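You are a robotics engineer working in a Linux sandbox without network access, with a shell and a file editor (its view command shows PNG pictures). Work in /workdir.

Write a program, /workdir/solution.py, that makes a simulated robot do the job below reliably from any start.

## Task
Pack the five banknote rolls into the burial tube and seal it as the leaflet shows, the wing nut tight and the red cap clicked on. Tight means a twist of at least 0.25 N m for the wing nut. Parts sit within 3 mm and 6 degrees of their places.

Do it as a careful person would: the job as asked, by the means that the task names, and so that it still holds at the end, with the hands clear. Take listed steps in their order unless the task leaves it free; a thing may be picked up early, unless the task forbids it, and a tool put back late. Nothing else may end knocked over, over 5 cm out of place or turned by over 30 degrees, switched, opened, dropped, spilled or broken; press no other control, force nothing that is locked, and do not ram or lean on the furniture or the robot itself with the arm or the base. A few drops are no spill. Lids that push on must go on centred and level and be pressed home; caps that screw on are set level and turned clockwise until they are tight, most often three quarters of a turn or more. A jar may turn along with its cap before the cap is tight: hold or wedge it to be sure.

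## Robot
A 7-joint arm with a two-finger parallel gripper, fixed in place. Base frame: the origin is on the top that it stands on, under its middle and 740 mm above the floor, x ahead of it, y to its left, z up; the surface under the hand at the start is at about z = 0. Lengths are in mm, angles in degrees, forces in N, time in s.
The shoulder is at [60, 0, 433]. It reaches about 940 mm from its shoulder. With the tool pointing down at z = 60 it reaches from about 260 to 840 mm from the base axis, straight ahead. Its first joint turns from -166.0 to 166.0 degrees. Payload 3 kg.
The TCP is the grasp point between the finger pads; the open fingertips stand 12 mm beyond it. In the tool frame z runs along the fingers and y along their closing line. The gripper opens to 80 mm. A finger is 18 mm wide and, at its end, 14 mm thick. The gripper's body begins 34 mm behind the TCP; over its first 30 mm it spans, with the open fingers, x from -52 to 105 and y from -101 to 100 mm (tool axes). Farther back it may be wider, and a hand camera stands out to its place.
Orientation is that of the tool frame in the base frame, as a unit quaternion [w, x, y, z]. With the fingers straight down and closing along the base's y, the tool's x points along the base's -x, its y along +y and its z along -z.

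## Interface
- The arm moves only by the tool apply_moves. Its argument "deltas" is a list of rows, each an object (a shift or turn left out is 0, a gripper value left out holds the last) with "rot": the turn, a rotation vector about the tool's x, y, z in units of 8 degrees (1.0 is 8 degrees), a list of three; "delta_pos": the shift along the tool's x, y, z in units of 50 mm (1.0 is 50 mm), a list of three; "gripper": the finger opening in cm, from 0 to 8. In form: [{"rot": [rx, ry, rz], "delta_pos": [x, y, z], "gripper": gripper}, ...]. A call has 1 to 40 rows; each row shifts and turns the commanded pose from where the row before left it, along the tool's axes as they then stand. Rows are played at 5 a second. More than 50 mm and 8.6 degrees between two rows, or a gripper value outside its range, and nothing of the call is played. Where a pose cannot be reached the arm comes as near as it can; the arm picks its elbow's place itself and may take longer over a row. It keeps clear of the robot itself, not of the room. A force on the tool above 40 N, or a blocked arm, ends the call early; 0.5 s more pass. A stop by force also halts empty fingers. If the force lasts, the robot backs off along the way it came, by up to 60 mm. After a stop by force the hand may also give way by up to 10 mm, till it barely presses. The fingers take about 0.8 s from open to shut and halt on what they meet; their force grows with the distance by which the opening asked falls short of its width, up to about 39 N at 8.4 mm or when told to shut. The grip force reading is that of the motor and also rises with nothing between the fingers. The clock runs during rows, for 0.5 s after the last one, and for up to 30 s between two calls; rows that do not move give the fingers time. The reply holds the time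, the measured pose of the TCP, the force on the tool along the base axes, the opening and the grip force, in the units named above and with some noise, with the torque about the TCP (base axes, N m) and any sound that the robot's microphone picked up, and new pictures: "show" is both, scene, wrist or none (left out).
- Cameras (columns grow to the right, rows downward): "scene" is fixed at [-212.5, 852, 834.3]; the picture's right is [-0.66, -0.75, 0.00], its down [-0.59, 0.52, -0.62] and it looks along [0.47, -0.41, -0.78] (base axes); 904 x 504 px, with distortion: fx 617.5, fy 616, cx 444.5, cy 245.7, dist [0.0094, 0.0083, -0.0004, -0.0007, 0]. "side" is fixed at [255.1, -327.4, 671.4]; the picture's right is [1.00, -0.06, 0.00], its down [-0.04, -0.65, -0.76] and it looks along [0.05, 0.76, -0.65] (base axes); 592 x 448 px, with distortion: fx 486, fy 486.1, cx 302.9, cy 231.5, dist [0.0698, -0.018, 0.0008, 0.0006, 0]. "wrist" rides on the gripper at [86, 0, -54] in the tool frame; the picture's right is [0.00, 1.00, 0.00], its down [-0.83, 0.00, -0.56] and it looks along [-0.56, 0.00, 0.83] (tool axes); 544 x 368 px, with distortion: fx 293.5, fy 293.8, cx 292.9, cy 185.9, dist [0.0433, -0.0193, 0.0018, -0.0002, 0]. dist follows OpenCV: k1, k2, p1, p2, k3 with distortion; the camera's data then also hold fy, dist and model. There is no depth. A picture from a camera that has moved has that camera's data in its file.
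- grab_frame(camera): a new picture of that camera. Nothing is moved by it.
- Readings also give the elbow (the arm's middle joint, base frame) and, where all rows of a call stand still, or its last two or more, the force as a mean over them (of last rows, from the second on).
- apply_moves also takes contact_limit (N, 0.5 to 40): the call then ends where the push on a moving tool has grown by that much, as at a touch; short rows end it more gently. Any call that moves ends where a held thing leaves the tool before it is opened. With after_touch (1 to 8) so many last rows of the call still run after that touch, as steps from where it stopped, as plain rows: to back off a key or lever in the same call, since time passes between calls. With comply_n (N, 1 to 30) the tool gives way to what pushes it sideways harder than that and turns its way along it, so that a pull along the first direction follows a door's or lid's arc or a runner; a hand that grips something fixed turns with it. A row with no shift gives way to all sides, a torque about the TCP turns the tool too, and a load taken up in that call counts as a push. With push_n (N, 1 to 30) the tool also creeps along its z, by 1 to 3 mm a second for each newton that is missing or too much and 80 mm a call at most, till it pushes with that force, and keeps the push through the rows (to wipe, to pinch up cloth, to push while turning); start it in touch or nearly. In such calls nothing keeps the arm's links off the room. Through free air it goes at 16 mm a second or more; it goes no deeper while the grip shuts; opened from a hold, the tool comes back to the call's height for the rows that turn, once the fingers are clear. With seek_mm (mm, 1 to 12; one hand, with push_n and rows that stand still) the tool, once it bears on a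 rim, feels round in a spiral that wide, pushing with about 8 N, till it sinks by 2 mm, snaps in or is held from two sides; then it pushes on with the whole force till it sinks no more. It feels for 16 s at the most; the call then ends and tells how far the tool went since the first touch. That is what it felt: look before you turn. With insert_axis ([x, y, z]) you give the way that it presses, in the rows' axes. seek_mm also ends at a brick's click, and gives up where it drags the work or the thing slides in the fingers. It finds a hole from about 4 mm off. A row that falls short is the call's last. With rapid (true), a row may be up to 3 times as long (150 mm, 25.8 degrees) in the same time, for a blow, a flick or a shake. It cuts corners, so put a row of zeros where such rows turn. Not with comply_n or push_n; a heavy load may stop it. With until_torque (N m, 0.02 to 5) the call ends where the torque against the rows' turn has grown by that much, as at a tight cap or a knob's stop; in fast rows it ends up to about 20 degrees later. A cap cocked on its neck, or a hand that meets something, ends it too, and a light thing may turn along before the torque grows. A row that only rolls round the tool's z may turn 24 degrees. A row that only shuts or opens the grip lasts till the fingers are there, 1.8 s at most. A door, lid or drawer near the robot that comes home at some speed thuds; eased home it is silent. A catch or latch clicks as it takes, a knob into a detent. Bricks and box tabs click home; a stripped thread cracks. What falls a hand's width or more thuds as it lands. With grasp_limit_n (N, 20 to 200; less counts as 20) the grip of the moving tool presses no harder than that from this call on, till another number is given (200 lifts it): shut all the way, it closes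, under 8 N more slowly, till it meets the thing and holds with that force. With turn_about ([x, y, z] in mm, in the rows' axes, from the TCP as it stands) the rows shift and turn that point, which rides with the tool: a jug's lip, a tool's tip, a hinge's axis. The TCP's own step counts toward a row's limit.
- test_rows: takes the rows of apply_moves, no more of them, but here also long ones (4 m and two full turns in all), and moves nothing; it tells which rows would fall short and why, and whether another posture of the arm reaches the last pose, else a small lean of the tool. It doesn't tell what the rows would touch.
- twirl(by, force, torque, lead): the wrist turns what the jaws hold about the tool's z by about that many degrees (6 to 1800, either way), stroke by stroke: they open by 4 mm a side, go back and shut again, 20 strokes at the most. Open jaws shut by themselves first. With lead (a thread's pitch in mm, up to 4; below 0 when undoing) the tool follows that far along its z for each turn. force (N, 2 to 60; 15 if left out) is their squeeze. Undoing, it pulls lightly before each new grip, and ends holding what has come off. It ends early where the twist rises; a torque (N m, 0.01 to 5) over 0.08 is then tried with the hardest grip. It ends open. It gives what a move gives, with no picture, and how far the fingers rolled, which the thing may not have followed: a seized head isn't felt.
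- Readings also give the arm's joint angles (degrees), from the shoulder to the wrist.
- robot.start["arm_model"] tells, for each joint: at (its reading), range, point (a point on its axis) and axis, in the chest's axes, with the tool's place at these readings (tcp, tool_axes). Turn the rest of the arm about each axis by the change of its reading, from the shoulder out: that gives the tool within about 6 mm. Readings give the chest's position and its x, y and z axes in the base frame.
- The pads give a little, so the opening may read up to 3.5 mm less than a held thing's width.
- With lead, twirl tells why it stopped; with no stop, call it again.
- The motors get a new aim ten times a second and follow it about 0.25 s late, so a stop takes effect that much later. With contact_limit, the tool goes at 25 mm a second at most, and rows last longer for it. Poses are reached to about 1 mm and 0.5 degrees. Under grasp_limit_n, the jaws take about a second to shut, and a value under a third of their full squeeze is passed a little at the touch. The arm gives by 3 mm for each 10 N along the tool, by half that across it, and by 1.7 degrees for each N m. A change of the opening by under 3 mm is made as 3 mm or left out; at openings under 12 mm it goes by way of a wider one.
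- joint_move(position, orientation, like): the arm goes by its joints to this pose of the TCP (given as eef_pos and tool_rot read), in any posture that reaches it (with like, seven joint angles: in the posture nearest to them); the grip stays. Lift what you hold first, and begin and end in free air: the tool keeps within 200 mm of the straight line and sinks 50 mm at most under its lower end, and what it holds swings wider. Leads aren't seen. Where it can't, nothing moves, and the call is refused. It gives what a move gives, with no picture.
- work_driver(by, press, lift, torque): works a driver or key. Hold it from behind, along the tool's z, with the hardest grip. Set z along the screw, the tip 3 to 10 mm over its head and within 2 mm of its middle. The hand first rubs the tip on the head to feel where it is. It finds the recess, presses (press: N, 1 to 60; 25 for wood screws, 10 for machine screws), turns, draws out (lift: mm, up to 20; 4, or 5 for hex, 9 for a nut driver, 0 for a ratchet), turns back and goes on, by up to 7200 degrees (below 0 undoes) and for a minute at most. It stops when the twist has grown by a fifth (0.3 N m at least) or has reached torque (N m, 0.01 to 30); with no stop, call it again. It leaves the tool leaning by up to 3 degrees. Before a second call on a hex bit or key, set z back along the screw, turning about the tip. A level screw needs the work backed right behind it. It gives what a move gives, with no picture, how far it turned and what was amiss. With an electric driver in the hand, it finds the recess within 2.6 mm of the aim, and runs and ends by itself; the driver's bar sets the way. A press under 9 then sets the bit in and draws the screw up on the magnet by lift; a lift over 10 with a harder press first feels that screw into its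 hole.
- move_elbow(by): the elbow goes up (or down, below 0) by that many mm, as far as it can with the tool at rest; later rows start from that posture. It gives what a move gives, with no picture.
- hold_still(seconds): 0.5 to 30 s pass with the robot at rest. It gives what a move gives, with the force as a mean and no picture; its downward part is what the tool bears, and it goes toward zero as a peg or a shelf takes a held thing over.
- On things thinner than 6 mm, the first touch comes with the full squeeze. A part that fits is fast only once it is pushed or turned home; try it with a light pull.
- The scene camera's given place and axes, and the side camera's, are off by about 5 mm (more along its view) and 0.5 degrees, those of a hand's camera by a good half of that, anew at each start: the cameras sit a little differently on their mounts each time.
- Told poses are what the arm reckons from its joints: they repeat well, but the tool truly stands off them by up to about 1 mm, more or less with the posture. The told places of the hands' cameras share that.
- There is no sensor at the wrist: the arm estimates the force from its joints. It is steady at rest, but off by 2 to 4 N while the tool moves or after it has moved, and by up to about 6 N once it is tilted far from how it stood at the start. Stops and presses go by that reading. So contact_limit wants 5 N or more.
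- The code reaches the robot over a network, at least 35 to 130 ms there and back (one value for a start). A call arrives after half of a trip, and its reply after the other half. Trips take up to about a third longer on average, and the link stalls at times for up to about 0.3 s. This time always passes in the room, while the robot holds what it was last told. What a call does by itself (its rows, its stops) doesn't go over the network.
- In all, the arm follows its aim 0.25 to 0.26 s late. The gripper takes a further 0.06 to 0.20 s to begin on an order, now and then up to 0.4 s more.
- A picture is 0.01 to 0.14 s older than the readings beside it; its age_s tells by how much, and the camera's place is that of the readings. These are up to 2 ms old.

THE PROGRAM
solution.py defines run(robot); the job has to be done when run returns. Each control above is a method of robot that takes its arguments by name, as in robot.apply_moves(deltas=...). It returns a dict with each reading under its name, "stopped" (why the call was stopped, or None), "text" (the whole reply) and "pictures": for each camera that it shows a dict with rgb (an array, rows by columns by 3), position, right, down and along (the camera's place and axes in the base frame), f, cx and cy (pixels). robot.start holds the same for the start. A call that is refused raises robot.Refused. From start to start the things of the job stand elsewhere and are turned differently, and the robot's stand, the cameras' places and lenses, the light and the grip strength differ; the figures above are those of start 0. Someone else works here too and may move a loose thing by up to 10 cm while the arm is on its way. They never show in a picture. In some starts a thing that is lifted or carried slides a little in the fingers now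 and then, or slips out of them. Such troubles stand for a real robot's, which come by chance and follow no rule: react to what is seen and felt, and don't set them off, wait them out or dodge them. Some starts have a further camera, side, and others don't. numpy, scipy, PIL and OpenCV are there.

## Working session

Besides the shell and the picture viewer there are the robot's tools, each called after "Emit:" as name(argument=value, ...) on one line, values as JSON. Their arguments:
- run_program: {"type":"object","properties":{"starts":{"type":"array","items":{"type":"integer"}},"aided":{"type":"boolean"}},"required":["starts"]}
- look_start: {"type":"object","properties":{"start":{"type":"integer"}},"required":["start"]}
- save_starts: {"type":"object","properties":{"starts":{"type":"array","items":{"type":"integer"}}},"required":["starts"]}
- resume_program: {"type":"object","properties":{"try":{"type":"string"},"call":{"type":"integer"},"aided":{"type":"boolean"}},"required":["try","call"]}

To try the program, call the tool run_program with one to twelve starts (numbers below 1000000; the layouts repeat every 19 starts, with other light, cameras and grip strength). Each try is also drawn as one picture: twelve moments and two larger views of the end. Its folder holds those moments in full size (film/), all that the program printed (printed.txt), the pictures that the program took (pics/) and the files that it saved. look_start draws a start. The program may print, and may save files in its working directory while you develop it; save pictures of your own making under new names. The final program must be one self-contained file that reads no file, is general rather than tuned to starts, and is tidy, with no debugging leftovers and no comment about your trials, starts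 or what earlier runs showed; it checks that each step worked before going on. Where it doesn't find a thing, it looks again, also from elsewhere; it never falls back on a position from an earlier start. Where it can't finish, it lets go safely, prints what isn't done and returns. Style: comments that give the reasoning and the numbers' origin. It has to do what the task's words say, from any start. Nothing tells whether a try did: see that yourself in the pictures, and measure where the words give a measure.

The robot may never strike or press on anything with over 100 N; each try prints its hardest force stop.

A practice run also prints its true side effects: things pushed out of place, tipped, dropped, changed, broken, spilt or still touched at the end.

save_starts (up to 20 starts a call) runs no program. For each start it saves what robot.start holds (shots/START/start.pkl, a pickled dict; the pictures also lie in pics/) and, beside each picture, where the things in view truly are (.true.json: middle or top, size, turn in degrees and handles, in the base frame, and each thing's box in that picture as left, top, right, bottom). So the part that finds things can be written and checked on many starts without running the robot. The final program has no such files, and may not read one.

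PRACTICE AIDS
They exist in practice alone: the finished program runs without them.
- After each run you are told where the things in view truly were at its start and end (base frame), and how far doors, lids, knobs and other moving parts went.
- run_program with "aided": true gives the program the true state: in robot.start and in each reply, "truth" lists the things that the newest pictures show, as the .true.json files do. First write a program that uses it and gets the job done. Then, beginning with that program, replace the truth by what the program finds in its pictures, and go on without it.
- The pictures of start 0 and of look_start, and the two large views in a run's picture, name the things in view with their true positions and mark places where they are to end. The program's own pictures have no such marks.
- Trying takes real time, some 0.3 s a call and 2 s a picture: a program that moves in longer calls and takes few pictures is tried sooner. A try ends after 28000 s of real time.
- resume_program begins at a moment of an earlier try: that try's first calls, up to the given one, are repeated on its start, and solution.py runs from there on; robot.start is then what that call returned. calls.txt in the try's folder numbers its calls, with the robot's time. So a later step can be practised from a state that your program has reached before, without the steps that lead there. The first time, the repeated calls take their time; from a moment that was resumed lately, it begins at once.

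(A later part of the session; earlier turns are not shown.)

Emit:
run_program(starts=[150,151,152,153,154,155,156,157,158,159,160,161])

```text
start 150: the program ran to its end; ended at 1083 s after 480 calls; force stops 0; side effects: none; picture: runs/048_start150/film.png
truly, at the start (base frame, mm): seal ring middle [388.0, 210.0, 17.0], turned -90.0 degrees; drying puck middle [238.0, 55.0, 15.0], turned -80.0 degrees; roll carrier middle [240.0, 220.0, 32.0], turned -90.0 degrees; orange banknote roll middle [415.0, 458.0, 33.0], turned -127.0 degrees; orange banknote roll middle [512.0, 308.0, 12.0], turned -88.0 degrees; orange banknote roll middle [242.0, 387.0, 41.0], turned 23.0 degrees; orange banknote roll middle [263.0, 345.0, 41.0], turned -90.0 degrees; orange banknote roll middle [135.0, 436.0, 12.0], turned 43.0 degrees; drain pipe middle [394.0, -140.0, 63.0], turned -69.0 degrees; tube lid middle [240.0, -125.0, 24.0], turned -90.0 degrees; sealing washer middle [426.0, -304.0, 11.0], turned 13.0 degrees; wing nut middle [191.0, -290.0, 19.0], turned 140.0 degrees; rod cap middle [349.0, -289.0, 16.0], turned 123.0 degrees; burial tube leaflet middle [583.0, 50.0, 133.0], turned -90.0 degrees; tube foot middle [348.0, 50.0, 101.0], turned -90.0 degrees; green parts board middle [318.0, 50.0, 8.0], turned -90.0 degrees
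truly, at the end (base frame, mm): seal ring middle [348.0, 50.0, 21.0], turned -132.0 degrees; drying puck middle [349.0, 50.0, 39.0], turned -30.0 degrees; roll carrier middle [348.0, 50.0, 70.0], turned -90.0 degrees; orange banknote roll middle [359.0, 17.0, 83.0], turned 160.0 degrees; orange banknote roll middle [382.0, 50.0, 83.0], turned 164.0 degrees; orange banknote roll middle [359.0, 83.0, 83.0], turned 95.0 degrees; orange banknote roll middle [319.0, 71.0, 83.0], turned -64.0 degrees; orange banknote roll middle [319.0, 30.0, 83.0], turned -53.0 degrees; drain pipe middle [348.0, 50.0, 79.0], turned -69.0 degrees; tube lid middle [348.0, 49.0, 140.0], turned -51.0 degrees; sealing washer middle [348.0, 50.0, 160.0], turned -56.0 degrees; wing nut middle [348.0, 50.0, 176.0], turned -125.0 degrees; rod cap middle [348.0, 50.0, 197.0], turned -41.0 degrees; tube foot middle [348.0, 50.0, 101.0], turned -91.0 degrees; green parts board middle [318.0, 50.0, 8.0], turned -90.0 degrees; burial tube leaflet middle [583.0, 50.0, 133.0], turned -90.0 degrees
Trouble with the roll: the hand did not arrive (stopped in row 7: the held thing left the tool; the commanded pose is now the measured one).
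Trouble with the roll: the roll does not go down to its place.
The nut resists with 0.51 N m.
The cap has clicked.
The tube is packed and sealed.

start 151: the program ran to its end; ended at 819 s after 406 calls; force stops 1, the hardest at 40 N; side effects: none; picture: runs/048_start151/film.png
truly, at the start (base frame, mm): seal ring middle [388.0, 160.0, 17.0], turned -90.0 degrees; drying puck middle [234.0, -36.0, 15.0], turned 87.0 degrees; roll carrier middle [240.0, 170.0, 32.0], turned -90.0 degrees; orange banknote roll middle [342.0, 314.0, 41.0], turned 0.0 degrees; orange banknote roll middle [215.0, 402.0, 12.0], turned -167.0 degrees; orange banknote roll middle [397.0, 340.0, 41.0], turned 169.0 degrees; orange banknote roll middle [263.0, 295.0, 41.0], turned -90.0 degrees; orange banknote roll middle [308.0, 397.0, 12.0], turned -176.0 degrees; drain pipe middle [388.0, -160.0, 63.0], turned -90.0 degrees; tube lid middle [240.0, -175.0, 24.0], turned -90.0 degrees; sealing washer middle [420.0, -338.0, 13.0], turned -51.0 degrees; wing nut middle [362.0, -331.0, 19.0], turned 75.0 degrees; rod cap middle [198.0, -335.0, 15.0], turned 66.0 degrees
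truly, at the end (base frame, mm): seal ring middle [348.0, -1.0, 21.0], turned -111.0 degrees; drying puck middle [347.0, 0.0, 39.0], turned 110.0 degrees; roll carrier middle [347.0, 0.0, 70.0], turned -91.0 degrees; orange banknote roll middle [319.0, -20.0, 83.0], turned 156.0 degrees; orange banknote roll middle [358.0, -33.0, 83.0], turned 105.0 degrees; orange banknote roll middle [320.0, 20.0, 83.0], turned -91.0 degrees; orange banknote roll middle [382.0, -1.0, 83.0], turned -4.0 degrees; drain pipe middle [348.0, 0.0, 79.0], turned -81.0 degrees; tube lid middle [347.0, 0.0, 140.0], turned -41.0 degrees; sealing washer middle [347.0, 0.0, 160.0], turned -6.0 degrees; wing nut middle [348.0, 0.0, 176.0], turned 28.0 degrees; rod cap middle [348.0, 0.0, 197.0], turned -23.0 degrees; tube foot middle [348.0, 0.0, 101.0], turned -91.0 degrees; green parts board middle [318.0, 0.0, 8.0], turned -90.0 degrees; burial tube leaflet middle [580.0, -46.0, 133.0], turned -90.0 degrees
The nut resists with 0.60 N m.
The cap has clicked.
The tube is packed and sealed.

start 152: the program ran to its end; ended at 838 s after 412 calls; force stops 0; side effects: none; picture: runs/048_start152/film.png
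truly, at the start (base frame, mm): seal ring middle [388.0, 560.0, 17.0], turned -90.0 degrees; drying puck middle [218.0, 470.0, 15.0], turned -90.0 degrees; roll carrier middle [240.0, 570.0, 32.0], turned -90.0 degrees; orange banknote roll middle [397.0, 734.0, 41.0], turned 163.0 degrees; orange banknote roll middle [265.0, 740.0, 41.0], turned 0.0 degrees; orange banknote roll middle [318.0, 695.0, 41.0], turned -90.0 degrees; orange banknote roll middle [293.0, 787.0, 12.0], turned -174.0 degrees; orange banknote roll middle [123.0, 728.0, 12.0], turned -90.0 degrees; drain pipe middle [388.0, 240.0, 63.0], turned -90.0 degrees; tube lid middle [240.0, 225.0, 24.0], turned -90.0 degrees; sealing washer middle [393.0, 69.0, 13.0], turned -176.0 degrees; wing nut middle [322.0, 56.0, 19.0], turned -107.0 degrees; rod cap middle [450.0, 111.0, 16.0], turned -165.0 degrees; burial tube leaflet middle [583.0, 400.0, 133.0], turned -90.0 degrees; tube foot middle [348.0, 400.0, 101.0], turned -90.0 degrees; green parts board middle [318.0, 400.0, 8.0], turned -90.0 degrees
truly, at the end (base frame, mm): seal ring middle [349.0, 400.0, 21.0], turned -111.0 degrees; drying puck middle [349.0, 400.0, 39.0], turned -40.0 degrees; roll carrier middle [348.0, 400.0, 70.0], turned -92.0 degrees; orange banknote roll middle [320.0, 422.0, 83.0], turned 21.0 degrees; orange banknote roll middle [358.0, 368.0, 83.0], turned 79.0 degrees; orange banknote roll middle [318.0, 381.0, 83.0], turned -21.0 degrees; orange banknote roll middle [359.0, 433.0, 83.0], turned 34.0 degrees; orange banknote roll middle [383.0, 399.0, 83.0], turned 38.0 degrees; drain pipe middle [347.0, 400.0, 79.0], turned -61.0 degrees; tube lid middle [347.0, 401.0, 140.0], turned -71.0 degrees; sealing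 washer middle [348.0, 400.0, 160.0], turned -138.0 degrees; wing nut middle [348.0, 400.0, 176.0], turned -82.0 degrees; rod cap middle [348.0, 400.0, 197.0], turned -59.0 degrees; tube foot middle [348.0, 400.0, 101.0], turned -91.0 degrees; green parts board middle [318.0, 400.0, 8.0], turned -90.0 degrees; burial tube leaflet middle [583.0, 400.0, 133.0], turned -90.0 degrees
The nut resists with 0.54 N m.
The cap has clicked.
The tube is packed and sealed.

start 153: the program ran to its end; ended at 936 s after 451 calls; force stops 0; side effects: none; picture: runs/048_start153/film.png
truly, at the start (base frame, mm): seal ring middle [352.0, -197.0, 17.0], turned -135.0 degrees; drying puck middle [168.0, -153.0, 15.0], turned 51.0 degrees; roll carrier middle [255.0, -85.0, 32.0], turned -135.0 degrees; orange banknote roll middle [493.0, -231.0, 12.0], turned -140.0 degrees; orange banknote roll middle [437.0, -91.0, 41.0], turned -135.0 degrees; orange banknote roll middle [568.0, -177.0, 12.0], turned -133.0 degrees; orange banknote roll middle [255.0, 81.0, 12.0], turned -131.0 degrees; orange banknote roll middle [420.0, -16.0, 41.0], turned 52.0 degrees; drain pipe middle [96.0, -444.0, 63.0], turned -43.0 degrees; tube lid middle [11.0, -329.0, 24.0], turned -135.0 degrees; sealing washer middle [69.0, -563.0, 13.0], turned 126.0 degrees; wing nut middle [-23.0, -498.0, 19.0], turned 91.0 degrees; rod cap middle [-58.0, -566.0, 8.0], turned 1.0 degrees; burial tube leaflet middle [377.0, -447.0, 133.0], turned -135.0 degrees; tube foot middle [211.0, -281.0, 101.0], turned -135.0 degrees; green parts board middle [189.0, -260.0, 8.0], turned -135.0 degrees
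truly, at the end (base frame, mm): seal ring middle [211.0, -282.0, 21.0], turned 140.0 degrees; drying puck middle [211.0, -282.0, 39.0], turned -9.0 degrees; roll carrier middle [211.0, -281.0, 70.0], turned -137.0 degrees; orange banknote roll middle [194.0, -311.0, 83.0], turned -63.0 degrees; orange banknote roll middle [176.0, -275.0, 83.0], turned 98.0 degrees; orange banknote roll middle [242.0, -267.0, 83.0], turned 137.0 degrees; orange banknote roll middle [234.0, -306.0, 83.0], turned 137.0 degrees; orange banknote roll middle [206.0, -247.0, 83.0], turned 86.0 degrees; drain pipe middle [211.0, -282.0, 79.0], turned -21.0 degrees; tube lid middle [210.0, -282.0, 140.0], turned -91.0 degrees; sealing washer middle [210.0, -281.0, 160.0], turned 147.0 degrees; wing nut middle [211.0, -282.0, 176.0], turned 147.0 degrees; rod cap middle [211.0, -282.0, 197.0], turned -87.0 degrees; tube foot middle [211.0, -282.0, 101.0], turned -136.0 degrees; green parts board middle [189.0, -260.0, 8.0], turned -135.0 degrees; burial tube leaflet middle [377.0, -447.0, 133.0], turned -135.0 degrees
Trouble with the carrier: the carrier is not where it was.
Trouble with the roll: the roll does not go down to its place.
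The nut resists with 0.54 N m.
The cap has clicked.
The tube is packed and sealed.

start 154: the program ran to its end; ended at 870 s after 427 calls; force stops 0; side effects: none; picture: runs/048_start154/film.png
truly, at the start (base frame, mm): seal ring middle [388.0, 110.0, 17.0], turned -90.0 degrees; drying puck middle [241.0, -5.0, 15.0], turned -16.0 degrees; roll carrier middle [240.0, 120.0, 32.0], turned -90.0 degrees; orange banknote roll middle [270.0, 298.0, 41.0], turned 28.0 degrees; orange banknote roll middle [480.0, 310.0, 33.0], turned 94.0 degrees; orange banknote roll middle [500.0, 216.0, 12.0], turned 90.0 degrees; orange banknote roll middle [402.0, 288.0, 41.0], turned 91.0 degrees; orange banknote roll middle [184.0, 289.0, 41.0], turned 159.0 degrees; drain pipe middle [388.0, -210.0, 63.0], turned -90.0 degrees; tube lid middle [240.0, -225.0, 24.0], turned -90.0 degrees; sealing washer middle [443.0, -315.0, 13.0], turned 73.0 degrees; wing nut middle [204.0, -411.0, 11.0], turned 14.0 degrees; rod cap middle [464.0, -373.0, 16.0], turned -102.0 degrees; burial tube leaflet middle [583.0, -50.0, 133.0], turned -90.0 degrees; tube foot middle [348.0, -50.0, 101.0], turned -90.0 degrees; green parts board middle [318.0, -50.0, 8.0], turned -90.0 degrees
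truly, at the end (base frame, mm): seal ring middle [349.0, -49.0, 21.0], turned -162.0 degrees; drying puck middle [348.0, -49.0, 39.0], turned 115.0 degrees; roll carrier middle [348.0, -50.0, 70.0], turned -89.0 degrees; orange banknote roll middle [320.0, -30.0, 83.0], turned 49.0 degrees; orange banknote roll middle [360.0, -83.0, 83.0], turned 35.0 degrees; orange banknote roll middle [383.0, -49.0, 83.0], turned -123.0 degrees; orange banknote roll middle [359.0, -16.0, 83.0], turned 83.0 degrees; orange banknote roll middle [321.0, -72.0, 83.0], turned -1.0 degrees; drain pipe middle [348.0, -50.0, 79.0], turned -79.0 degrees; tube lid middle [348.0, -51.0, 140.0], turned -71.0 degrees; sealing washer middle [348.0, -50.0, 160.0], turned 124.0 degrees; wing nut middle [348.0, -50.0, 176.0], turned 17.0 degrees; rod cap middle [348.0, -50.0, 197.0], turned -69.0 degrees; tube foot middle [348.0, -50.0, 101.0], turned -91.0 degrees; green parts board middle [318.0, -50.0, 8.0], turned -90.0 degrees; burial tube leaflet middle [583.0, -50.0, 133.0], turned -90.0 degrees
The nut resists with 0.78 N m.
The cap has clicked.
The tube is packed and sealed.

start 155: the program ran to its end; ended at 938 s after 459 calls; force stops 0; side effects: none; picture: runs/048_start155/film.png
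truly, at the start (base frame, mm): seal ring middle [388.0, 210.0, 17.0], turned -90.0 degrees; drying puck middle [236.0, 10.0, 15.0], turned -41.0 degrees; roll carrier middle [240.0, 220.0, 32.0], turned -90.0 degrees; orange banknote roll middle [509.0, 302.0, 12.0], turned 90.0 degrees; orange banknote roll middle [357.0, 386.0, 41.0], turned -147.0 degrees; orange banknote roll middle [294.0, 370.0, 41.0], turned -90.0 degrees; orange banknote roll middle [180.0, 371.0, 41.0], turned 57.0 degrees; orange banknote roll middle [240.0, 393.0, 41.0], turned 44.0 degrees; drain pipe middle [388.0, -110.0, 63.0], turned -90.0 degrees; tube lid middle [240.0, -125.0, 24.0], turned -90.0 degrees; sealing washer middle [290.0, -297.0, 13.0], turned -118.0 degrees; wing nut middle [197.0, -329.0, 8.0], turned 13.0 degrees; rod cap middle [434.0, -292.0, 16.0], turned 170.0 degrees; burial tube leaflet middle [583.0, 50.0, 133.0], turned -90.0 degrees; tube foot middle [348.0, 50.0, 101.0], turned -90.0 degrees; green parts board middle [318.0, 50.0, 8.0], turned -90.0 degrees
truly, at the end (base frame, mm): seal ring middle [348.0, 50.0, 21.0], turned -132.0 degrees; drying puck middle [348.0, 50.0, 39.0], turned 157.0 degrees; roll carrier middle [347.0, 50.0, 70.0], turned -91.0 degrees; orange banknote roll middle [382.0, 50.0, 83.0], turned -69.0 degrees; orange banknote roll middle [319.0, 30.0, 83.0], turned 101.0 degrees; orange banknote roll middle [319.0, 71.0, 83.0], turned -43.0 degrees; drain pipe middle [348.0, 50.0, 79.0], turned -69.0 degrees; tube lid middle [348.0, 50.0, 140.0], turned -51.0 degrees; sealing washer middle [348.0, 51.0, 160.0], turned -82.0 degrees; wing nut middle [348.0, 50.0, 176.0], turned 178.0 degrees; rod cap middle [348.0, 50.0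, 197.0], turned -84.0 degrees; tube foot middle [348.0, 50.0, 101.0], turned -91.0 degrees; green parts board middle [318.0, 50.0, 8.0], turned -90.0 degrees; burial tube leaflet middle [583.0, 50.0, 133.0], turned -90.0 degrees
Trouble with the puck: the puck is not where it was.
Trouble with the roll: the roll does not go down to its place.
Trouble with the washer: the hand did not arrive (stopped in row 7: the held thing left the tool; the commanded pose is now the measured one).
The nut resists with 0.57 N m.
The cap has clicked.
The tube is packed and sealed.

start 156: the program ran to its end; ended at 915 s after 435 calls; force stops 0; side effects: none; picture: runs/048_start156/film.png
truly, at the start (base frame, mm): seal ring middle [388.0, 160.0, 17.0], turned -90.0 degrees; drying puck middle [226.0, -51.0, 15.0], turned 175.0 degrees; roll carrier middle [240.0, 170.0, 32.0], turned -90.0 degrees; orange banknote roll middle [286.0, 392.0, 12.0], turned -8.0 degrees; orange banknote roll middle [373.0, 295.0, 41.0], turned -90.0 degrees; orange banknote roll middle [318.0, 295.0, 41.0], turned -90.0 degrees; orange banknote roll middle [361.0, 349.0, 41.0], turned -147.0 degrees; orange banknote roll middle [377.0, 398.0, 12.0], turned 2.0 degrees; drain pipe middle [375.0, -185.0, 63.0], turned 9.0 degrees; tube lid middle [240.0, -175.0, 24.0], turned -90.0 degrees; sealing washer middle [387.0, -295.0, 13.0], turned -113.0 degrees; wing nut middle [495.0, -330.0, 9.0], turned 85.0 degrees; rod cap middle [209.0, -385.0, 7.0], turned -1.0 degrees; tube foot middle [348.0, 0.0, 101.0], turned -90.0 degrees; green parts board middle [318.0, 0.0, 8.0], turned -90.0 degrees; burial tube leaflet middle [583.0, 0.0, 133.0], turned -90.0 degrees
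truly, at the end (base frame, mm): seal ring middle [348.0, 0.0, 21.0], turned -140.0 degrees; drying puck middle [347.0, 0.0, 39.0], turned -160.0 degrees; roll carrier middle [348.0, 0.0, 70.0], turned -90.0 degrees; orange banknote roll middle [359.0, 34.0, 83.0], turned -164.0 degrees; orange banknote roll middle [320.0, 21.0, 83.0], turned -21.0 degrees; orange banknote roll middle [359.0, -34.0, 83.0], turned -161.0 degrees; orange banknote roll middle [319.0, -20.0, 83.0], turned 74.0 degrees; orange banknote roll middle [383.0, 0.0, 83.0], turned 66.0 degrees; drain pipe middle [347.0, 0.0, 79.0], turned -1.0 degrees; tube lid middle [347.0, 0.0, 140.0], turned -70.0 degrees; sealing washer middle [348.0, 0.0, 160.0], turned -84.0 degrees; wing nut middle [348.0, 0.0, 176.0], turned 177.0 degrees; rod cap middle [348.0, 0.0, 197.0], turned 107.0 degrees; tube foot middle [348.0, 0.0, 101.0], turned -91.0 degrees; green parts board middle [318.0, 0.0, 8.0], turned -90.0 degrees; burial tube leaflet middle [583.0, 0.0, 133.0], turned -90.0 degrees
Trouble with the nut: the hand did not arrive (stopped in row 8: the held thing left the tool; the commanded pose is now the measured one).
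The nut resists with 0.52 N m.
The cap has clicked.
The tube is packed and sealed.

start 157: the program ran to its end; ended at 822 s after 419 calls; force stops 0; side effects: none; picture: runs/048_start157/film.png
truly, at the start (base frame, mm): seal ring middle [387.0, -161.0, 17.0], turned -135.0 degrees; drying puck middle [221.0, -122.0, 15.0], turned -139.0 degrees; roll carrier middle [290.0, -50.0, 32.0], turned -135.0 degrees; orange banknote roll middle [503.0, -141.0, 41.0], turned 40.0 degrees; orange banknote roll middle [520.0, 45.0, 12.0], turned 136.0 degrees; orange banknote roll middle [602.0, -133.0, 12.0], turned -131.0 degrees; orange banknote roll middle [393.0, 90.0, 41.0], turned -39.0 degrees; orange banknote roll middle [516.0, -41.0, 41.0], turned -118.0 degrees; drain pipe middle [175.0, -368.0, 63.0], turned 38.0 degrees; tube lid middle [46.0, -293.0, 24.0], turned -135.0 degrees; sealing washer middle [-116.0, -397.0, 9.0], turned 60.0 degrees; wing nut middle [98.0, -551.0, 19.0], turned 125.0 degrees; rod cap middle [13.0, -504.0, 16.0], turned -154.0 degrees; burial tube leaflet middle [412.0, -412.0, 133.0], turned -135.0 degrees; tube foot middle [246.0, -246.0, 101.0], turned -135.0 degrees; green parts board middle [225.0, -225.0, 8.0], turned -135.0 degrees
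truly, at the end (base frame, mm): seal ring middle [246.0, -246.0, 21.0], turned 151.0 degrees; drying puck middle [246.0, -246.0, 39.0], turned -5.0 degrees; roll carrier middle [246.0, -245.0, 70.0], turned -135.0 degrees; orange banknote roll middle [278.0, -229.0, 83.0], turned 86.0 degrees; orange banknote roll middle [231.0, -276.0, 83.0], turned 98.0 degrees; orange banknote roll middle [271.0, -271.0, 83.0], turned 79.0 degrees; orange banknote roll middle [211.0, -240.0, 83.0], turned 107.0 degrees; drain pipe middle [246.0, -246.0, 79.0], turned 23.0 degrees; tube lid middle [246.0, -246.0, 140.0], turned -121.0 degrees; sealing washer middle [246.0, -246.0, 160.0], turned -43.0 degrees; wing nut middle [246.0, -246.0, 176.0], turned -168.0 degrees; rod cap middle [246.0, -246.0, 197.0], turned -61.0 degrees; tube foot middle [246.0, -246.0, 101.0], turned -136.0 degrees; green parts board middle [225.0, -225.0, 8.0], turned -135.0 degrees; burial tube leaflet middle [412.0, -412.0, 133.0], turned -135.0 degrees
The nut resists with 0.60 N m.
The cap has clicked.
The tube is packed and sealed.

start 158: the program ran to its end; ended at 789 s after 378 calls; force stops 0; side effects: none; picture: runs/048_start158/film.png
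truly, at the start (base frame, mm): seal ring middle [388.0, 210.0, 17.0], turned -90.0 degrees; drying puck middle [218.0, 120.0, 15.0], turned -90.0 degrees; roll carrier middle [240.0, 220.0, 32.0], turned -90.0 degrees; orange banknote roll middle [465.0, 385.0, 41.0], turned 9.0 degrees; orange banknote roll middle [373.0, 345.0, 41.0], turned -90.0 degrees; orange banknote roll middle [320.0, 382.0, 41.0], turned 22.0 degrees; orange banknote roll middle [262.0, 377.0, 41.0], turned 33.0 degrees; orange banknote roll middle [170.0, 345.0, 41.0], turned 18.0 degrees; drain pipe middle [388.0, -121.0, 63.0], turned -139.0 degrees; tube lid middle [240.0, -125.0, 24.0], turned -90.0 degrees; sealing washer middle [262.0, -305.0, 11.0], turned 112.0 degrees; wing nut middle [441.0, -285.0, 19.0], turned 178.0 degrees; rod cap middle [317.0, -297.0, 15.0], turned 17.0 degrees; tube foot middle [348.0, 50.0, 101.0], turned -90.0 degrees; green parts board middle [318.0, 50.0, 8.0], turned -90.0 degrees; burial tube leaflet middle [583.0, 50.0, 133.0], turned -90.0 degrees
truly, at the end (base frame, mm): seal ring middle [348.0, 50.0, 21.0], turned -130.0 degrees; drying puck middle [348.0, 50.0, 39.0], turned -80.0 degrees; roll carrier middle [348.0, 51.0, 70.0], turned -92.0 degrees; orange banknote roll middle [383.0, 50.0, 83.0], turned -33.0 degrees; orange banknote roll middle [319.0, 31.0, 83.0], turned 156.0 degrees; orange banknote roll middle [360.0, 84.0, 83.0], turned -10.0 degrees; orange banknote roll middle [358.0, 18.0, 83.0], turned -50.0 degrees; orange banknote roll middle [320.0, 73.0, 83.0], turned 48.0 degrees; drain pipe middle [348.0, 50.0, 79.0], turned -128.0 degrees; tube lid middle [348.0, 50.0, 140.0], turned -50.0 degrees; sealing washer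 middle [347.0, 50.0, 160.0], turned 17.0 degrees; wing nut middle [348.0, 50.0, 176.0], turned -131.0 degrees; rod cap middle [348.0, 50.0, 197.0], turned -6.0 degrees; tube foot middle [348.0, 50.0, 101.0], turned -91.0 degrees; green parts board middle [318.0, 50.0, 8.0], turned -90.0 degrees; burial tube leaflet middle [583.0, 50.0, 133.0], turned -90.0 degrees
The nut resists with 0.66 N m.
The cap has clicked.
The tube is packed and sealed.

start 159: the program ran to its end; ended at 874 s after 433 calls; force stops 0; side effects: none; picture: runs/048_start159/film.png
truly, at the start (base frame, mm): seal ring middle [388.0, 560.0, 17.0], turned -90.0 degrees; drying puck middle [233.0, 464.0, 15.0], turned -40.0 degrees; roll carrier middle [240.0, 570.0, 32.0], turned -90.0 degrees; orange banknote roll middle [425.0, 729.0, 41.0], turned 170.0 degrees; orange banknote roll middle [455.0, 661.0, 41.0], turned -3.0 degrees; orange banknote roll middle [295.0, 737.0, 41.0], turned 123.0 degrees; orange banknote roll middle [132.0, 699.0, 12.0], turned -91.0 degrees; orange banknote roll middle [215.0, 801.0, 12.0], turned 0.0 degrees; drain pipe middle [388.0, 240.0, 63.0], turned -90.0 degrees; tube lid middle [240.0, 225.0, 24.0], turned -90.0 degrees; sealing washer middle [386.0, 47.0, 11.0], turned 30.0 degrees; wing nut middle [450.0, 39.0, 14.0], turned -110.0 degrees; rod cap middle [293.0, 60.0, 16.0], turned -101.0 degrees
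truly, at the end (base frame, mm): seal ring middle [349.0, 399.0, 21.0], turned -110.0 degrees; drying puck middle [348.0, 400.0, 39.0], turned -69.0 degrees; roll carrier middle [349.0, 399.0, 70.0], turned -89.0 degrees; orange banknote roll middle [321.0, 419.0, 83.0], turned -39.0 degrees; orange banknote roll middle [361.0, 366.0, 83.0], turned 107.0 degrees; orange banknote roll middle [321.0, 378.0, 83.0], turned -177.0 degrees; orange banknote roll middle [383.0, 399.0, 83.0], turned 17.0 degrees; orange banknote roll middle [359.0, 432.0, 83.0], turned 172.0 degrees; drain pipe middle [349.0, 400.0, 79.0], turned -71.0 degrees; tube lid middle [349.0, 400.0, 140.0], turned -73.0 degrees; sealing washer middle [349.0, 400.0, 160.0], turned -169.0 degrees; wing nut middle [348.0, 400.0, 176.0], turned 172.0 degrees; rod cap middle [348.0, 400.0, 197.0], turned -114.0 degrees; tube foot middle [348.0, 400.0, 101.0], turned -90.0 degrees; green parts board middle [318.0, 400.0, 8.0], turned -90.0 degrees; burial tube leaflet middle [583.0, 400.0, 133.0], turned -90.0 degrees
Trouble with the roll: the roll is not where it was.
The nut resists with 0.58 N m.
Trouble with the cap: the cap slid off beside its place.
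The cap has clicked.
The tube is packed and sealed.

start 160: the program ran to its end; ended at 877 s after 425 calls; force stops 0; side effects: none; picture: runs/048_start160/film.png
truly, at the start (base frame, mm): seal ring middle [388.0, 460.0, 17.0], turned -90.0 degrees; drying puck middle [218.0, 370.0, 15.0], turned -90.0 degrees; roll carrier middle [240.0, 470.0, 32.0], turned -90.0 degrees; orange banknote roll middle [124.0, 622.0, 12.0], turned 91.0 degrees; orange banknote roll middle [508.0, 555.0, 12.0], turned -92.0 degrees; orange banknote roll middle [370.0, 649.0, 41.0], turned 121.0 degrees; orange banknote roll middle [300.0, 643.0, 41.0], turned -22.0 degrees; orange banknote roll middle [478.0, 660.0, 33.0], turned 29.0 degrees; drain pipe middle [388.0, 140.0, 63.0], turned -90.0 degrees; tube lid middle [240.0, 125.0, 24.0], turned -90.0 degrees; sealing washer middle [370.0, 5.0, 13.0], turned 135.0 degrees; wing nut middle [442.0, 52.0, 19.0], turned 3.0 degrees; rod cap middle [349.0, -49.0, 16.0], turned -1.0 degrees; tube foot middle [348.0, 300.0, 101.0], turned -90.0 degrees; green parts board middle [318.0, 300.0, 8.0], turned -90.0 degrees; burial tube leaflet middle [583.0, 300.0, 133.0], turned -90.0 degrees
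truly, at the end (base frame, mm): seal ring middle [348.0, 301.0, 21.0], turned -121.0 degrees; drying puck middle [349.0, 300.0, 39.0], turned -90.0 degrees; roll carrier middle [347.0, 300.0, 70.0], turned -92.0 degrees; orange banknote roll middle [382.0, 298.0, 83.0], turned 127.0 degrees; orange banknote roll middle [359.0, 333.0, 83.0], turned 118.0 degrees; orange banknote roll middle [320.0, 321.0, 83.0], turned -21.0 degrees; orange banknote roll middle [357.0, 267.0, 83.0], turned 67.0 degrees; orange banknote roll middle [318.0, 280.0, 83.0], turned -53.0 degrees; drain pipe middle [347.0, 300.0, 79.0], turned -80.0 degrees; tube lid middle [348.0, 300.0, 140.0], turned -80.0 degrees; sealing washer middle [348.0, 300.0, 160.0], turned 175.0 degrees; wing nut middle [348.0, 300.0, 176.0], turned -13.0 degrees; rod cap middle [348.0, 300.0, 197.0], turned 18.0 degrees; tube foot middle [348.0, 300.0, 101.0], turned -91.0 degrees; green parts board middle [318.0, 300.0, 8.0], turned -90.0 degrees; burial tube leaflet middle [583.0, 300.0, 133.0], turned -90.0 degrees
Trouble with the pipe: the pipe is not where it was.
The nut resists with 0.66 N m.
The cap has clicked.
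The tube is packed and sealed.

start 161: the program ran to its end; ended at 783 s after 388 calls; force stops 0; side effects: none; picture: runs/048_start161/film.png
truly, at the start (base frame, mm): seal ring middle [388.0, 160.0, 17.0], turned -90.0 degrees; drying puck middle [218.0, 70.0, 15.0], turned -90.0 degrees; roll carrier middle [240.0, 170.0, 32.0], turned -90.0 degrees; orange banknote roll middle [367.0, 341.0, 41.0], turned 82.0 degrees; orange banknote roll middle [191.0, 340.0, 41.0], turned 172.0 degrees; orange banknote roll middle [448.0, 342.0, 41.0], turned -77.0 degrees; orange banknote roll middle [312.0, 400.0, 12.0], turned 177.0 degrees; orange banknote roll middle [208.0, 295.0, 41.0], turned -90.0 degrees; drain pipe middle [395.0, -186.0, 63.0], turned 11.0 degrees; tube lid middle [240.0, -175.0, 24.0], turned -90.0 degrees; sealing washer middle [313.0, -338.0, 13.0], turned -41.0 degrees; wing nut middle [366.0, -327.0, 19.0], turned 89.0 degrees; rod cap middle [466.0, -304.0, 16.0], turned 128.0 degrees; tube foot middle [348.0, 0.0, 101.0], turned -90.0 degrees; green parts board middle [318.0, 0.0, 8.0], turned -90.0 degrees; burial tube leaflet middle [583.0, 0.0, 133.0], turned -90.0 degrees
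truly, at the end (base frame, mm): seal ring middle [348.0, 1.0, 21.0], turned -149.0 degrees; drying puck middle [348.0, 0.0, 39.0], turned -100.0 degrees; roll carrier middle [347.0, 0.0, 70.0], turned -89.0 degrees; orange banknote roll middle [358.0, 34.0, 83.0], turned 54.0 degrees; orange banknote roll middle [359.0, -33.0, 83.0], turned -136.0 degrees; orange banknote roll middle [383.0, 0.0, 83.0], turned -55.0 degrees; orange banknote roll middle [320.0, -21.0, 83.0], turned 152.0 degrees; drain pipe middle [348.0, 0.0, 79.0], turned 39.0 degrees; tube lid middle [348.0, 0.0, 140.0], turned -50.0 degrees; sealing washer middle [348.0, 1.0, 160.0], turned 1.0 degrees; wing nut middle [348.0, 0.0, 176.0], turned 44.0 degrees; rod cap middle [348.0, 0.0, 197.0], turned -58.0 degrees; tube foot middle [348.0, 0.0, 101.0], turned -91.0 degrees; green parts board middle [318.0, 0.0, 8.0], turned -90.0 degrees; burial tube leaflet middle [583.0, 0.0, 133.0], turned -90.0 degrees
The nut resists with 0.51 N m.
The cap has clicked.
The tube is packed and sealed.
```

```bash
cd /workdir && cp solution.py w/final_048.py && cp -r src w/src_048 && cat w/t68.py && ls && ls w | head -150
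```

```text
from off import *
ims=[];N=[];C=[]
for s in range(138,150):
    b=bench_from(47,s); F=wfiles(47,s); p=b.foot.T[:2,3]; out=[]
    for f in F:
        d=json.load(open(f[:-4]+'.json')); r=np.array([*p,70])-d['position']; n=int(f.split('/')[-1][:3])
        if abs(norm(r)-260)<3 and unit(r)@d['along']>.9999 and 100<n: best=f
        eye=np.array(d['position'])
        if n>300 and abs(d['along'][2]+.83)<.01 and abs(norm(eye[:2]-p)-86)<5 and 275<eye[2]<295:
            b.built=[Thing(SHAPES[k],b.foot.T@shift(Z*SEATS[k])) for k in ('ring','puck','carrier','pipe','lid','washer','nut')]
            v=wview(f,b,80); b.look=lambda **k:v; got={}
            b.trace=lambda what,**k: got.update(k) if what=='nut' else None
            try: b.watch_nut()
            except Trouble: pass
            out.append((n,round(float(got['merit']),2),round(float(got['found'].T[2,3]-got['thing'].T[2,3]),1))); C.append((s,f))
            if s==140: N.append(draw(v,[got['found']],b.screens(b.built[-1]),zoom=got['found'],size=300))
    ims.append(best); print(s,out)
mos(ims,'m2.png',6,1,(190,90,400,290)); mos(N,'m.png',4,gain=False); pickle.dump(C,open('nutpics.pkl','wb'))
pics
runs
shots
solution.py
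src
start0
w
base.py
build.py
cam.py
cases.pkl
cases.py
d1.py
d2.py
d3.py
dev.py
drop.py
drops.py
e1.py
e10.py
e11.py
e12.py
e13.py
e14.py
e15.py
e16.py
e17.py
e18.py
e19.py
e2.py
e3.py
e4.py
e5.py
e6.py
e7.py
e8.py
e9.py
ed.py
emb.py
emb2.py
final_026.py
final_033.py
final_047.py
final_048.py
kin.py
l0.png
l1.png
l2.png
l3.png
lg.sh
lib.py
lint.py
m.png
m2.png
meas.py
mock.py
mos.py
moved.pkl
nutpics.pkl
o1.txt
o2.txt
odd.pkl
off.py
p1.py
pm.py
po.py
pr.py
r1.py
r2.py
routes.pkl
sc0.png
sc12.png
sc16.png
sc4.png
sc8.png
src_017
src_019
src_023
src_024
src_026
src_033
src_042
src_047
src_048
state.py
strokes.py
t1.py
t10.py
t11.py
t12.py
t13.py
t14.py
t15.py
t16.py
t17.py
t18.py
t19.py
t2.py
t20.py
t21.py
t22.py
t23.py
t24.py
t25.py
t26.py
t27.py
t28.py
t29.py
t3.py
t30.py
t31.py
t32.py
t33.py
t34.py
t35.py
t36.py
t37.py
t38.py
t39.py
t4.py
t40.py
t41.py
t42.py
t43.py
t44.py
t45.py
t46.py
t47.py
t48.py
t49.py
t5.py
t50.py
t51.py
t52.py
t53.py
t54.py
t55.py
t56.py
t57.py
t58.py
t59.py
t6.py
t60.py
t61.py
t62.py
t63.py
t64.py
t65.py
t66.py
t67.py
t68.py
t69.py
t7.py
t8.py
t9.py
tr.py
yaw.py
```

```bash
cd /workdir/w && sed -e 's/range(138,150)/range(150,162)/; s/(47,s)/(48,s)/g; s/s==140/s==151/' t68.py > t70.py && time python3 t70.py; cat meas.py; ls ../runs | tail -15
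```

```text
150 [(416, 0.41, 8.9), (494, 0.38, 0.6)]
151 [(332, 0.42, 7.6), (414, 0.37, 1.4)]
152 [(333, 0.37, 7.1), (424, 0.3, 1.1)]
153 [(385, 0.37, 9.1), (466, 0.39, 0.7)]
154 [(347, 0.44, 8.3), (438, 0.42, 0.4)]
155 [(397, 0.35, 7.2), (472, 0.38, 1.1)]
156 [(361, 0.41, 8.0), (447, 0.39, 1.1)]
157 [(349, 0.43, 7.8), (426, 0.36, 0.1)]
158 [(389, 0.39, 1.1)]
159 [(344, 0.36, 8.1), (427, 0.34, 0.4)]
160 [(329, 0.06, -2.3), (336, 0.4, 8.5), (338, 0.32, 7.7), (436, 0.32, 1.3)]
161 [(319, 0.36, 8.2), (397, 0.33, 0.8)]
import numpy as np
def meas(D):
    for s,(foot,fy,by,cy,rolls) in D.items():
        out=[]
        for ref in (fy,by):
            a=np.radians(ref+90+72*np.arange(5)); cups=np.array(foot)+35.1*np.c_[np.cos(a),np.sin(a)]
            out.append(max(np.linalg.norm(cups-r,axis=1).min() for r in np.array(rolls)))
        print(s,'carrier vs foot %+d, vs board %+d; worst roll vs foot %.1f, vs board %.1f'%((cy-fy+36)%72-36,(cy-by+36)%72-36,*out))
047_start147
047_start148
047_start149
048_start150
048_start151
048_start152
048_start153
048_start154
048_start155
048_start156
048_start157
048_start158
048_start159
048_start160
048_start161
real	0m29.322s
user	0m33.186s
sys	0m0.712s
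```

View /workdir/w/m2.png

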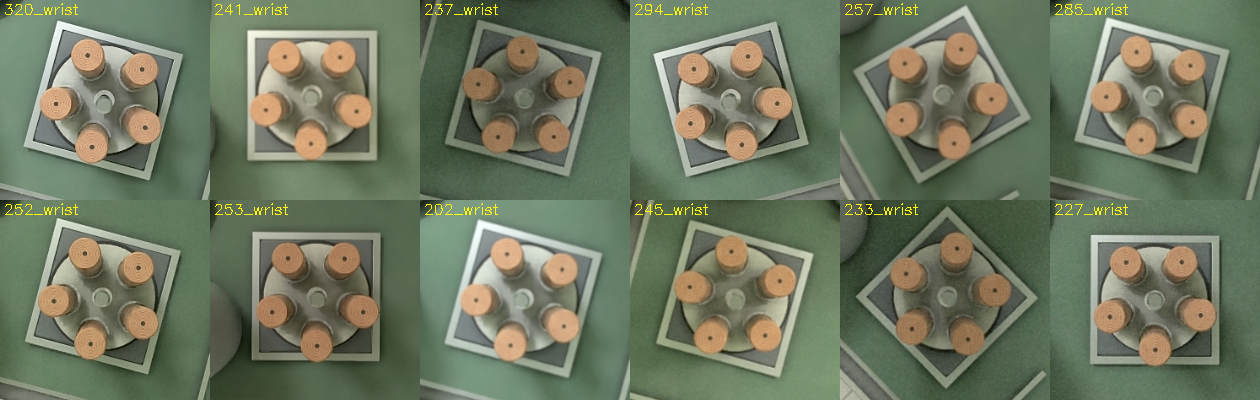

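```bash
cd /workdir/runs/048_start151 && ls && cat printed.txt && grep -n -i -E "stop|force" calls.txt | head -20; head -5 calls.txt
```

```text
calls.txt
film
film.png
pics
printed.txt
solution.py
The nut resists with 0.60 N m.
The cap has clicked.
The tube is packed and sealed.
1 1.8 s joint_move
2 2.6 s apply_moves
3 4.0 s joint_move
4 4.7 s apply_moves
5 6.2 s joint_move
```

```bash
cd /workdir && cat w/dev.py; awk '{print $4}' runs/048_start151/calls.txt | sort | uniq -c; tail -3 runs/048_start151/calls.txt; for s in 150 153 155 156 159 160; do echo "== $s"; cat runs/048_start$s/printed.txt; done; ls src; wc -l src/*
```

```text
import pickle, os, time
np.set_printoptions(precision=1, suppress=True, linewidth=200)
JM=0
def LOG(*a):
    with open('log.txt','a') as f: f.write(' '.join(map(str,a))+'\n')
_print=print
def print(*a): LOG(*a); _print(*a)
class Count:
    def __init__(s, r, n=0): s.r=r; s.n=n; s.start=r.start; s.Refused=r.Refused; s.truth=r.start.get('truth') or []
    def __getattr__(s, k):
        f=getattr(s.r,k)
        def g(**a):
            try: o=f(**a)
            except s.Refused as e: LOG(f'   #{s.n}+ REFUSED {k}',str(e)[:300],np.array(a.get('like',0)),np.array(a.get('position',0))); raise
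            s.n+=1
            if k=='joint_move' and (np.abs(np.array(o['joint angles'])-a['like']).max()>30 or os.environ.get('JM') or JM): LOG(f'   #{s.n} JM asked',np.array(a['like']),'got',np.array(o['joint angles']))
            t=[l for l in o['text'].split('\n') if any(w in l.lower() for w in('sound','heard','thud','click','crack'))]
            if t: print(f'   #{s.n} SOUND',t)
            if o.get('stopped'): LOG(f'   #{s.n} STOP {k}:',o['stopped'][:170])
            if o.get('truth'): s.truth=o['truth']
            return o
        return g
def _draw(view,things,others,zoom,label,size=300):
    im=(255*(view.rgb[:,:,::-1]/255.)**.75).astype(np.uint8)
    u=view.pixels(zoom.skin).clip(0,view.size); m=(u.min(0)+u.max(0))/2; s=size/2/((u.max(0)-u.min(0)).max()/2+12); o=size/2-s*m
    im=cv2.warpAffine(im,np.array([[s,0,o[0]],[0,s,o[1]]]),(size,size),flags=cv2.INTER_CUBIC)
    for t in things:
        for p in view.pixels(view.outline(t,[x for x in things if x is not t]+others)[0])*s+o: cv2.circle(im,(int(p[0]*16),int(p[1]*16)),10,(0,255,255) if t.shape.tint in('red','orange') else (0,0,255),-1,cv2.LINE_AA,4)
    cv2.putText(im,label,(3,14),0,.45,(255,255,0),1); return im
def LEAN(h): return round(float(np.degrees(np.arctan2(h.T[2,0],-h.T[2,2]))))
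def _trace(self,what,thing=None,found=None,views=None,group=None,goal=None,hold=None,**d):
    if hold: d['lean']=LEAN(hold); d['w']=float(hold.width)
    a=self.arm; n=self.robot.n; s=f"#{n} {a.reply['clock']:.0f}s {what}"
    if found is not None:
        s+=f" {found.name} d{found.middle-thing.middle} r{thing.T[:3,:3]@twist(thing.T,found.T)}"
        TT=[t for t in self.robot.truth if t['name'].split()[-1]==found.name]
        if TT: t=min(TT,key=lambda t:norm(t['centre']-found.middle)); s+=f" E{found.middle-t['centre']} t{tilt_of(found.T):.0f}/{t['tilt']}"
        cv2.imwrite(f'v{n:03d}_{what.replace(" ","")}.png',_draw(views[-1],group or [found],[],found,f'{n} {what} {found.name}'))
        v=views[-1]; pickle.dump(dict(rgb=v.rgb.astype(np.uint8),T=v.T,told=v.told,focal=v.focal,centre=v.centre,dist=v.dist,clear=v.clear,tool=a.tool,width=a.width,name=found.name,thing=thing.T,found=found.T),open(f'p{n:03d}_{what.replace(" ","")}.pkl','wb'))
    else:
        s+=f" p{a.tool[:3,3]} w{a.width} g{a.reply['grasp_force']} F{np.array(a.reply['force'])}"
        if goal is not None: s+=f" off{a.tool[:3,3]-goal[:3,3]}"
    LOG(s,' '.join(f'{k}={round(v,2) if isinstance(v,float) else v}' for k,v in d.items() if v is not None and k!='stopped'))
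Hands.trace=_trace
_persist=Job.persist
def _p(self,name,work): _persist(self,name,work); save(self,name)
Job.persist=_p
_run=run
def run(robot): _run(Count(robot))
def save(b,tag):
    st=dict(n=b.robot.n,mount=b.mount,camera=b.camera,board=b.board.T,foot=b.foot.T,leaflet=b.leaflet.T,loose=[(t.name,t.T,t.doubt) for t in b.loose],built=[(t.name,t.T,False) for t in b.built],held=b.held and (b.held.name,b.held.T),aim=b.arm.aim)
    pickle.dump(st,open(f'state{b.robot.n:03d}.pkl','wb')); LOG(f'== {tag} at call {b.robot.n}')
def restore(cls,robot,st):
    b=cls.__new__(cls); b.robot=Count(robot,st['n']); b.arm=Arm(b.robot); A=np.array
    b.mount,b.camera=A(st['mount']),A(st['camera']); b.lay_out(A(st['board'])); b.foot=Thing(FOOT,A(st['foot'])); b.leaflet=Thing(LEAFLET,A(st['leaflet']))
    b.mishaps=(Trouble,robot.Refused); b.hold=None; b.fallen=set(); b.loose,b.built=([Thing(SHAPES[x[0]],A(x[1]),*x[2:]) for x in st[k]] for k in('loose','built')); b.held=st['held'] and Thing(SHAPES[st['held'][0]],A(st['held'][1])); b.arm.aim=A(st['aim'])
    return b
    338 apply_moves
     67 joint_move
403 815.3 s apply_moves
404 816.6 s apply_moves
405 818.5 s apply_moves
== 150
Trouble with the roll: the hand did not arrive (stopped in row 7: the held thing left the tool; the commanded pose is now the measured one).
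Trouble with the roll: the roll does not go down to its place.
The nut resists with 0.51 N m.
The cap has clicked.
The tube is packed and sealed.
== 153
Trouble with the carrier: the carrier is not where it was.
Trouble with the roll: the roll does not go down to its place.
The nut resists with 0.54 N m.
The cap has clicked.
The tube is packed and sealed.
== 155
Trouble with the puck: the puck is not where it was.
Trouble with the roll: the roll does not go down to its place.
Trouble with the washer: the hand did not arrive (stopped in row 7: the held thing left the tool; the commanded pose is now the measured one).
The nut resists with 0.57 N m.
The cap has clicked.
The tube is packed and sealed.
== 156
Trouble with the nut: the hand did not arrive (stopped in row 8: the held thing left the tool; the commanded pose is now the measured one).
The nut resists with 0.52 N m.
The cap has clicked.
The tube is packed and sealed.
== 159
Trouble with the roll: the roll is not where it was.
The nut resists with 0.58 N m.
Trouble with the cap: the cap slid off beside its place.
The cap has clicked.
The tube is packed and sealed.
== 160
Trouble with the pipe: the pipe is not where it was.
The nut resists with 0.66 N m.
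The cap has clicked.
The tube is packed and sealed.
a_geo.py
b_parts.py
c_arm.py
d_eye.py
e_find.py
f_bench.py
g_plan.py
h_hand.py
i_job.py
   306 src/a_geo.py
    60 src/b_parts.py
   301 src/c_arm.py
   214 src/d_eye.py
   331 src/e_find.py
   256 src/f_bench.py
   221 src/g_plan.py
   195 src/h_hand.py
   493 src/i_job.py
  2377 total
```

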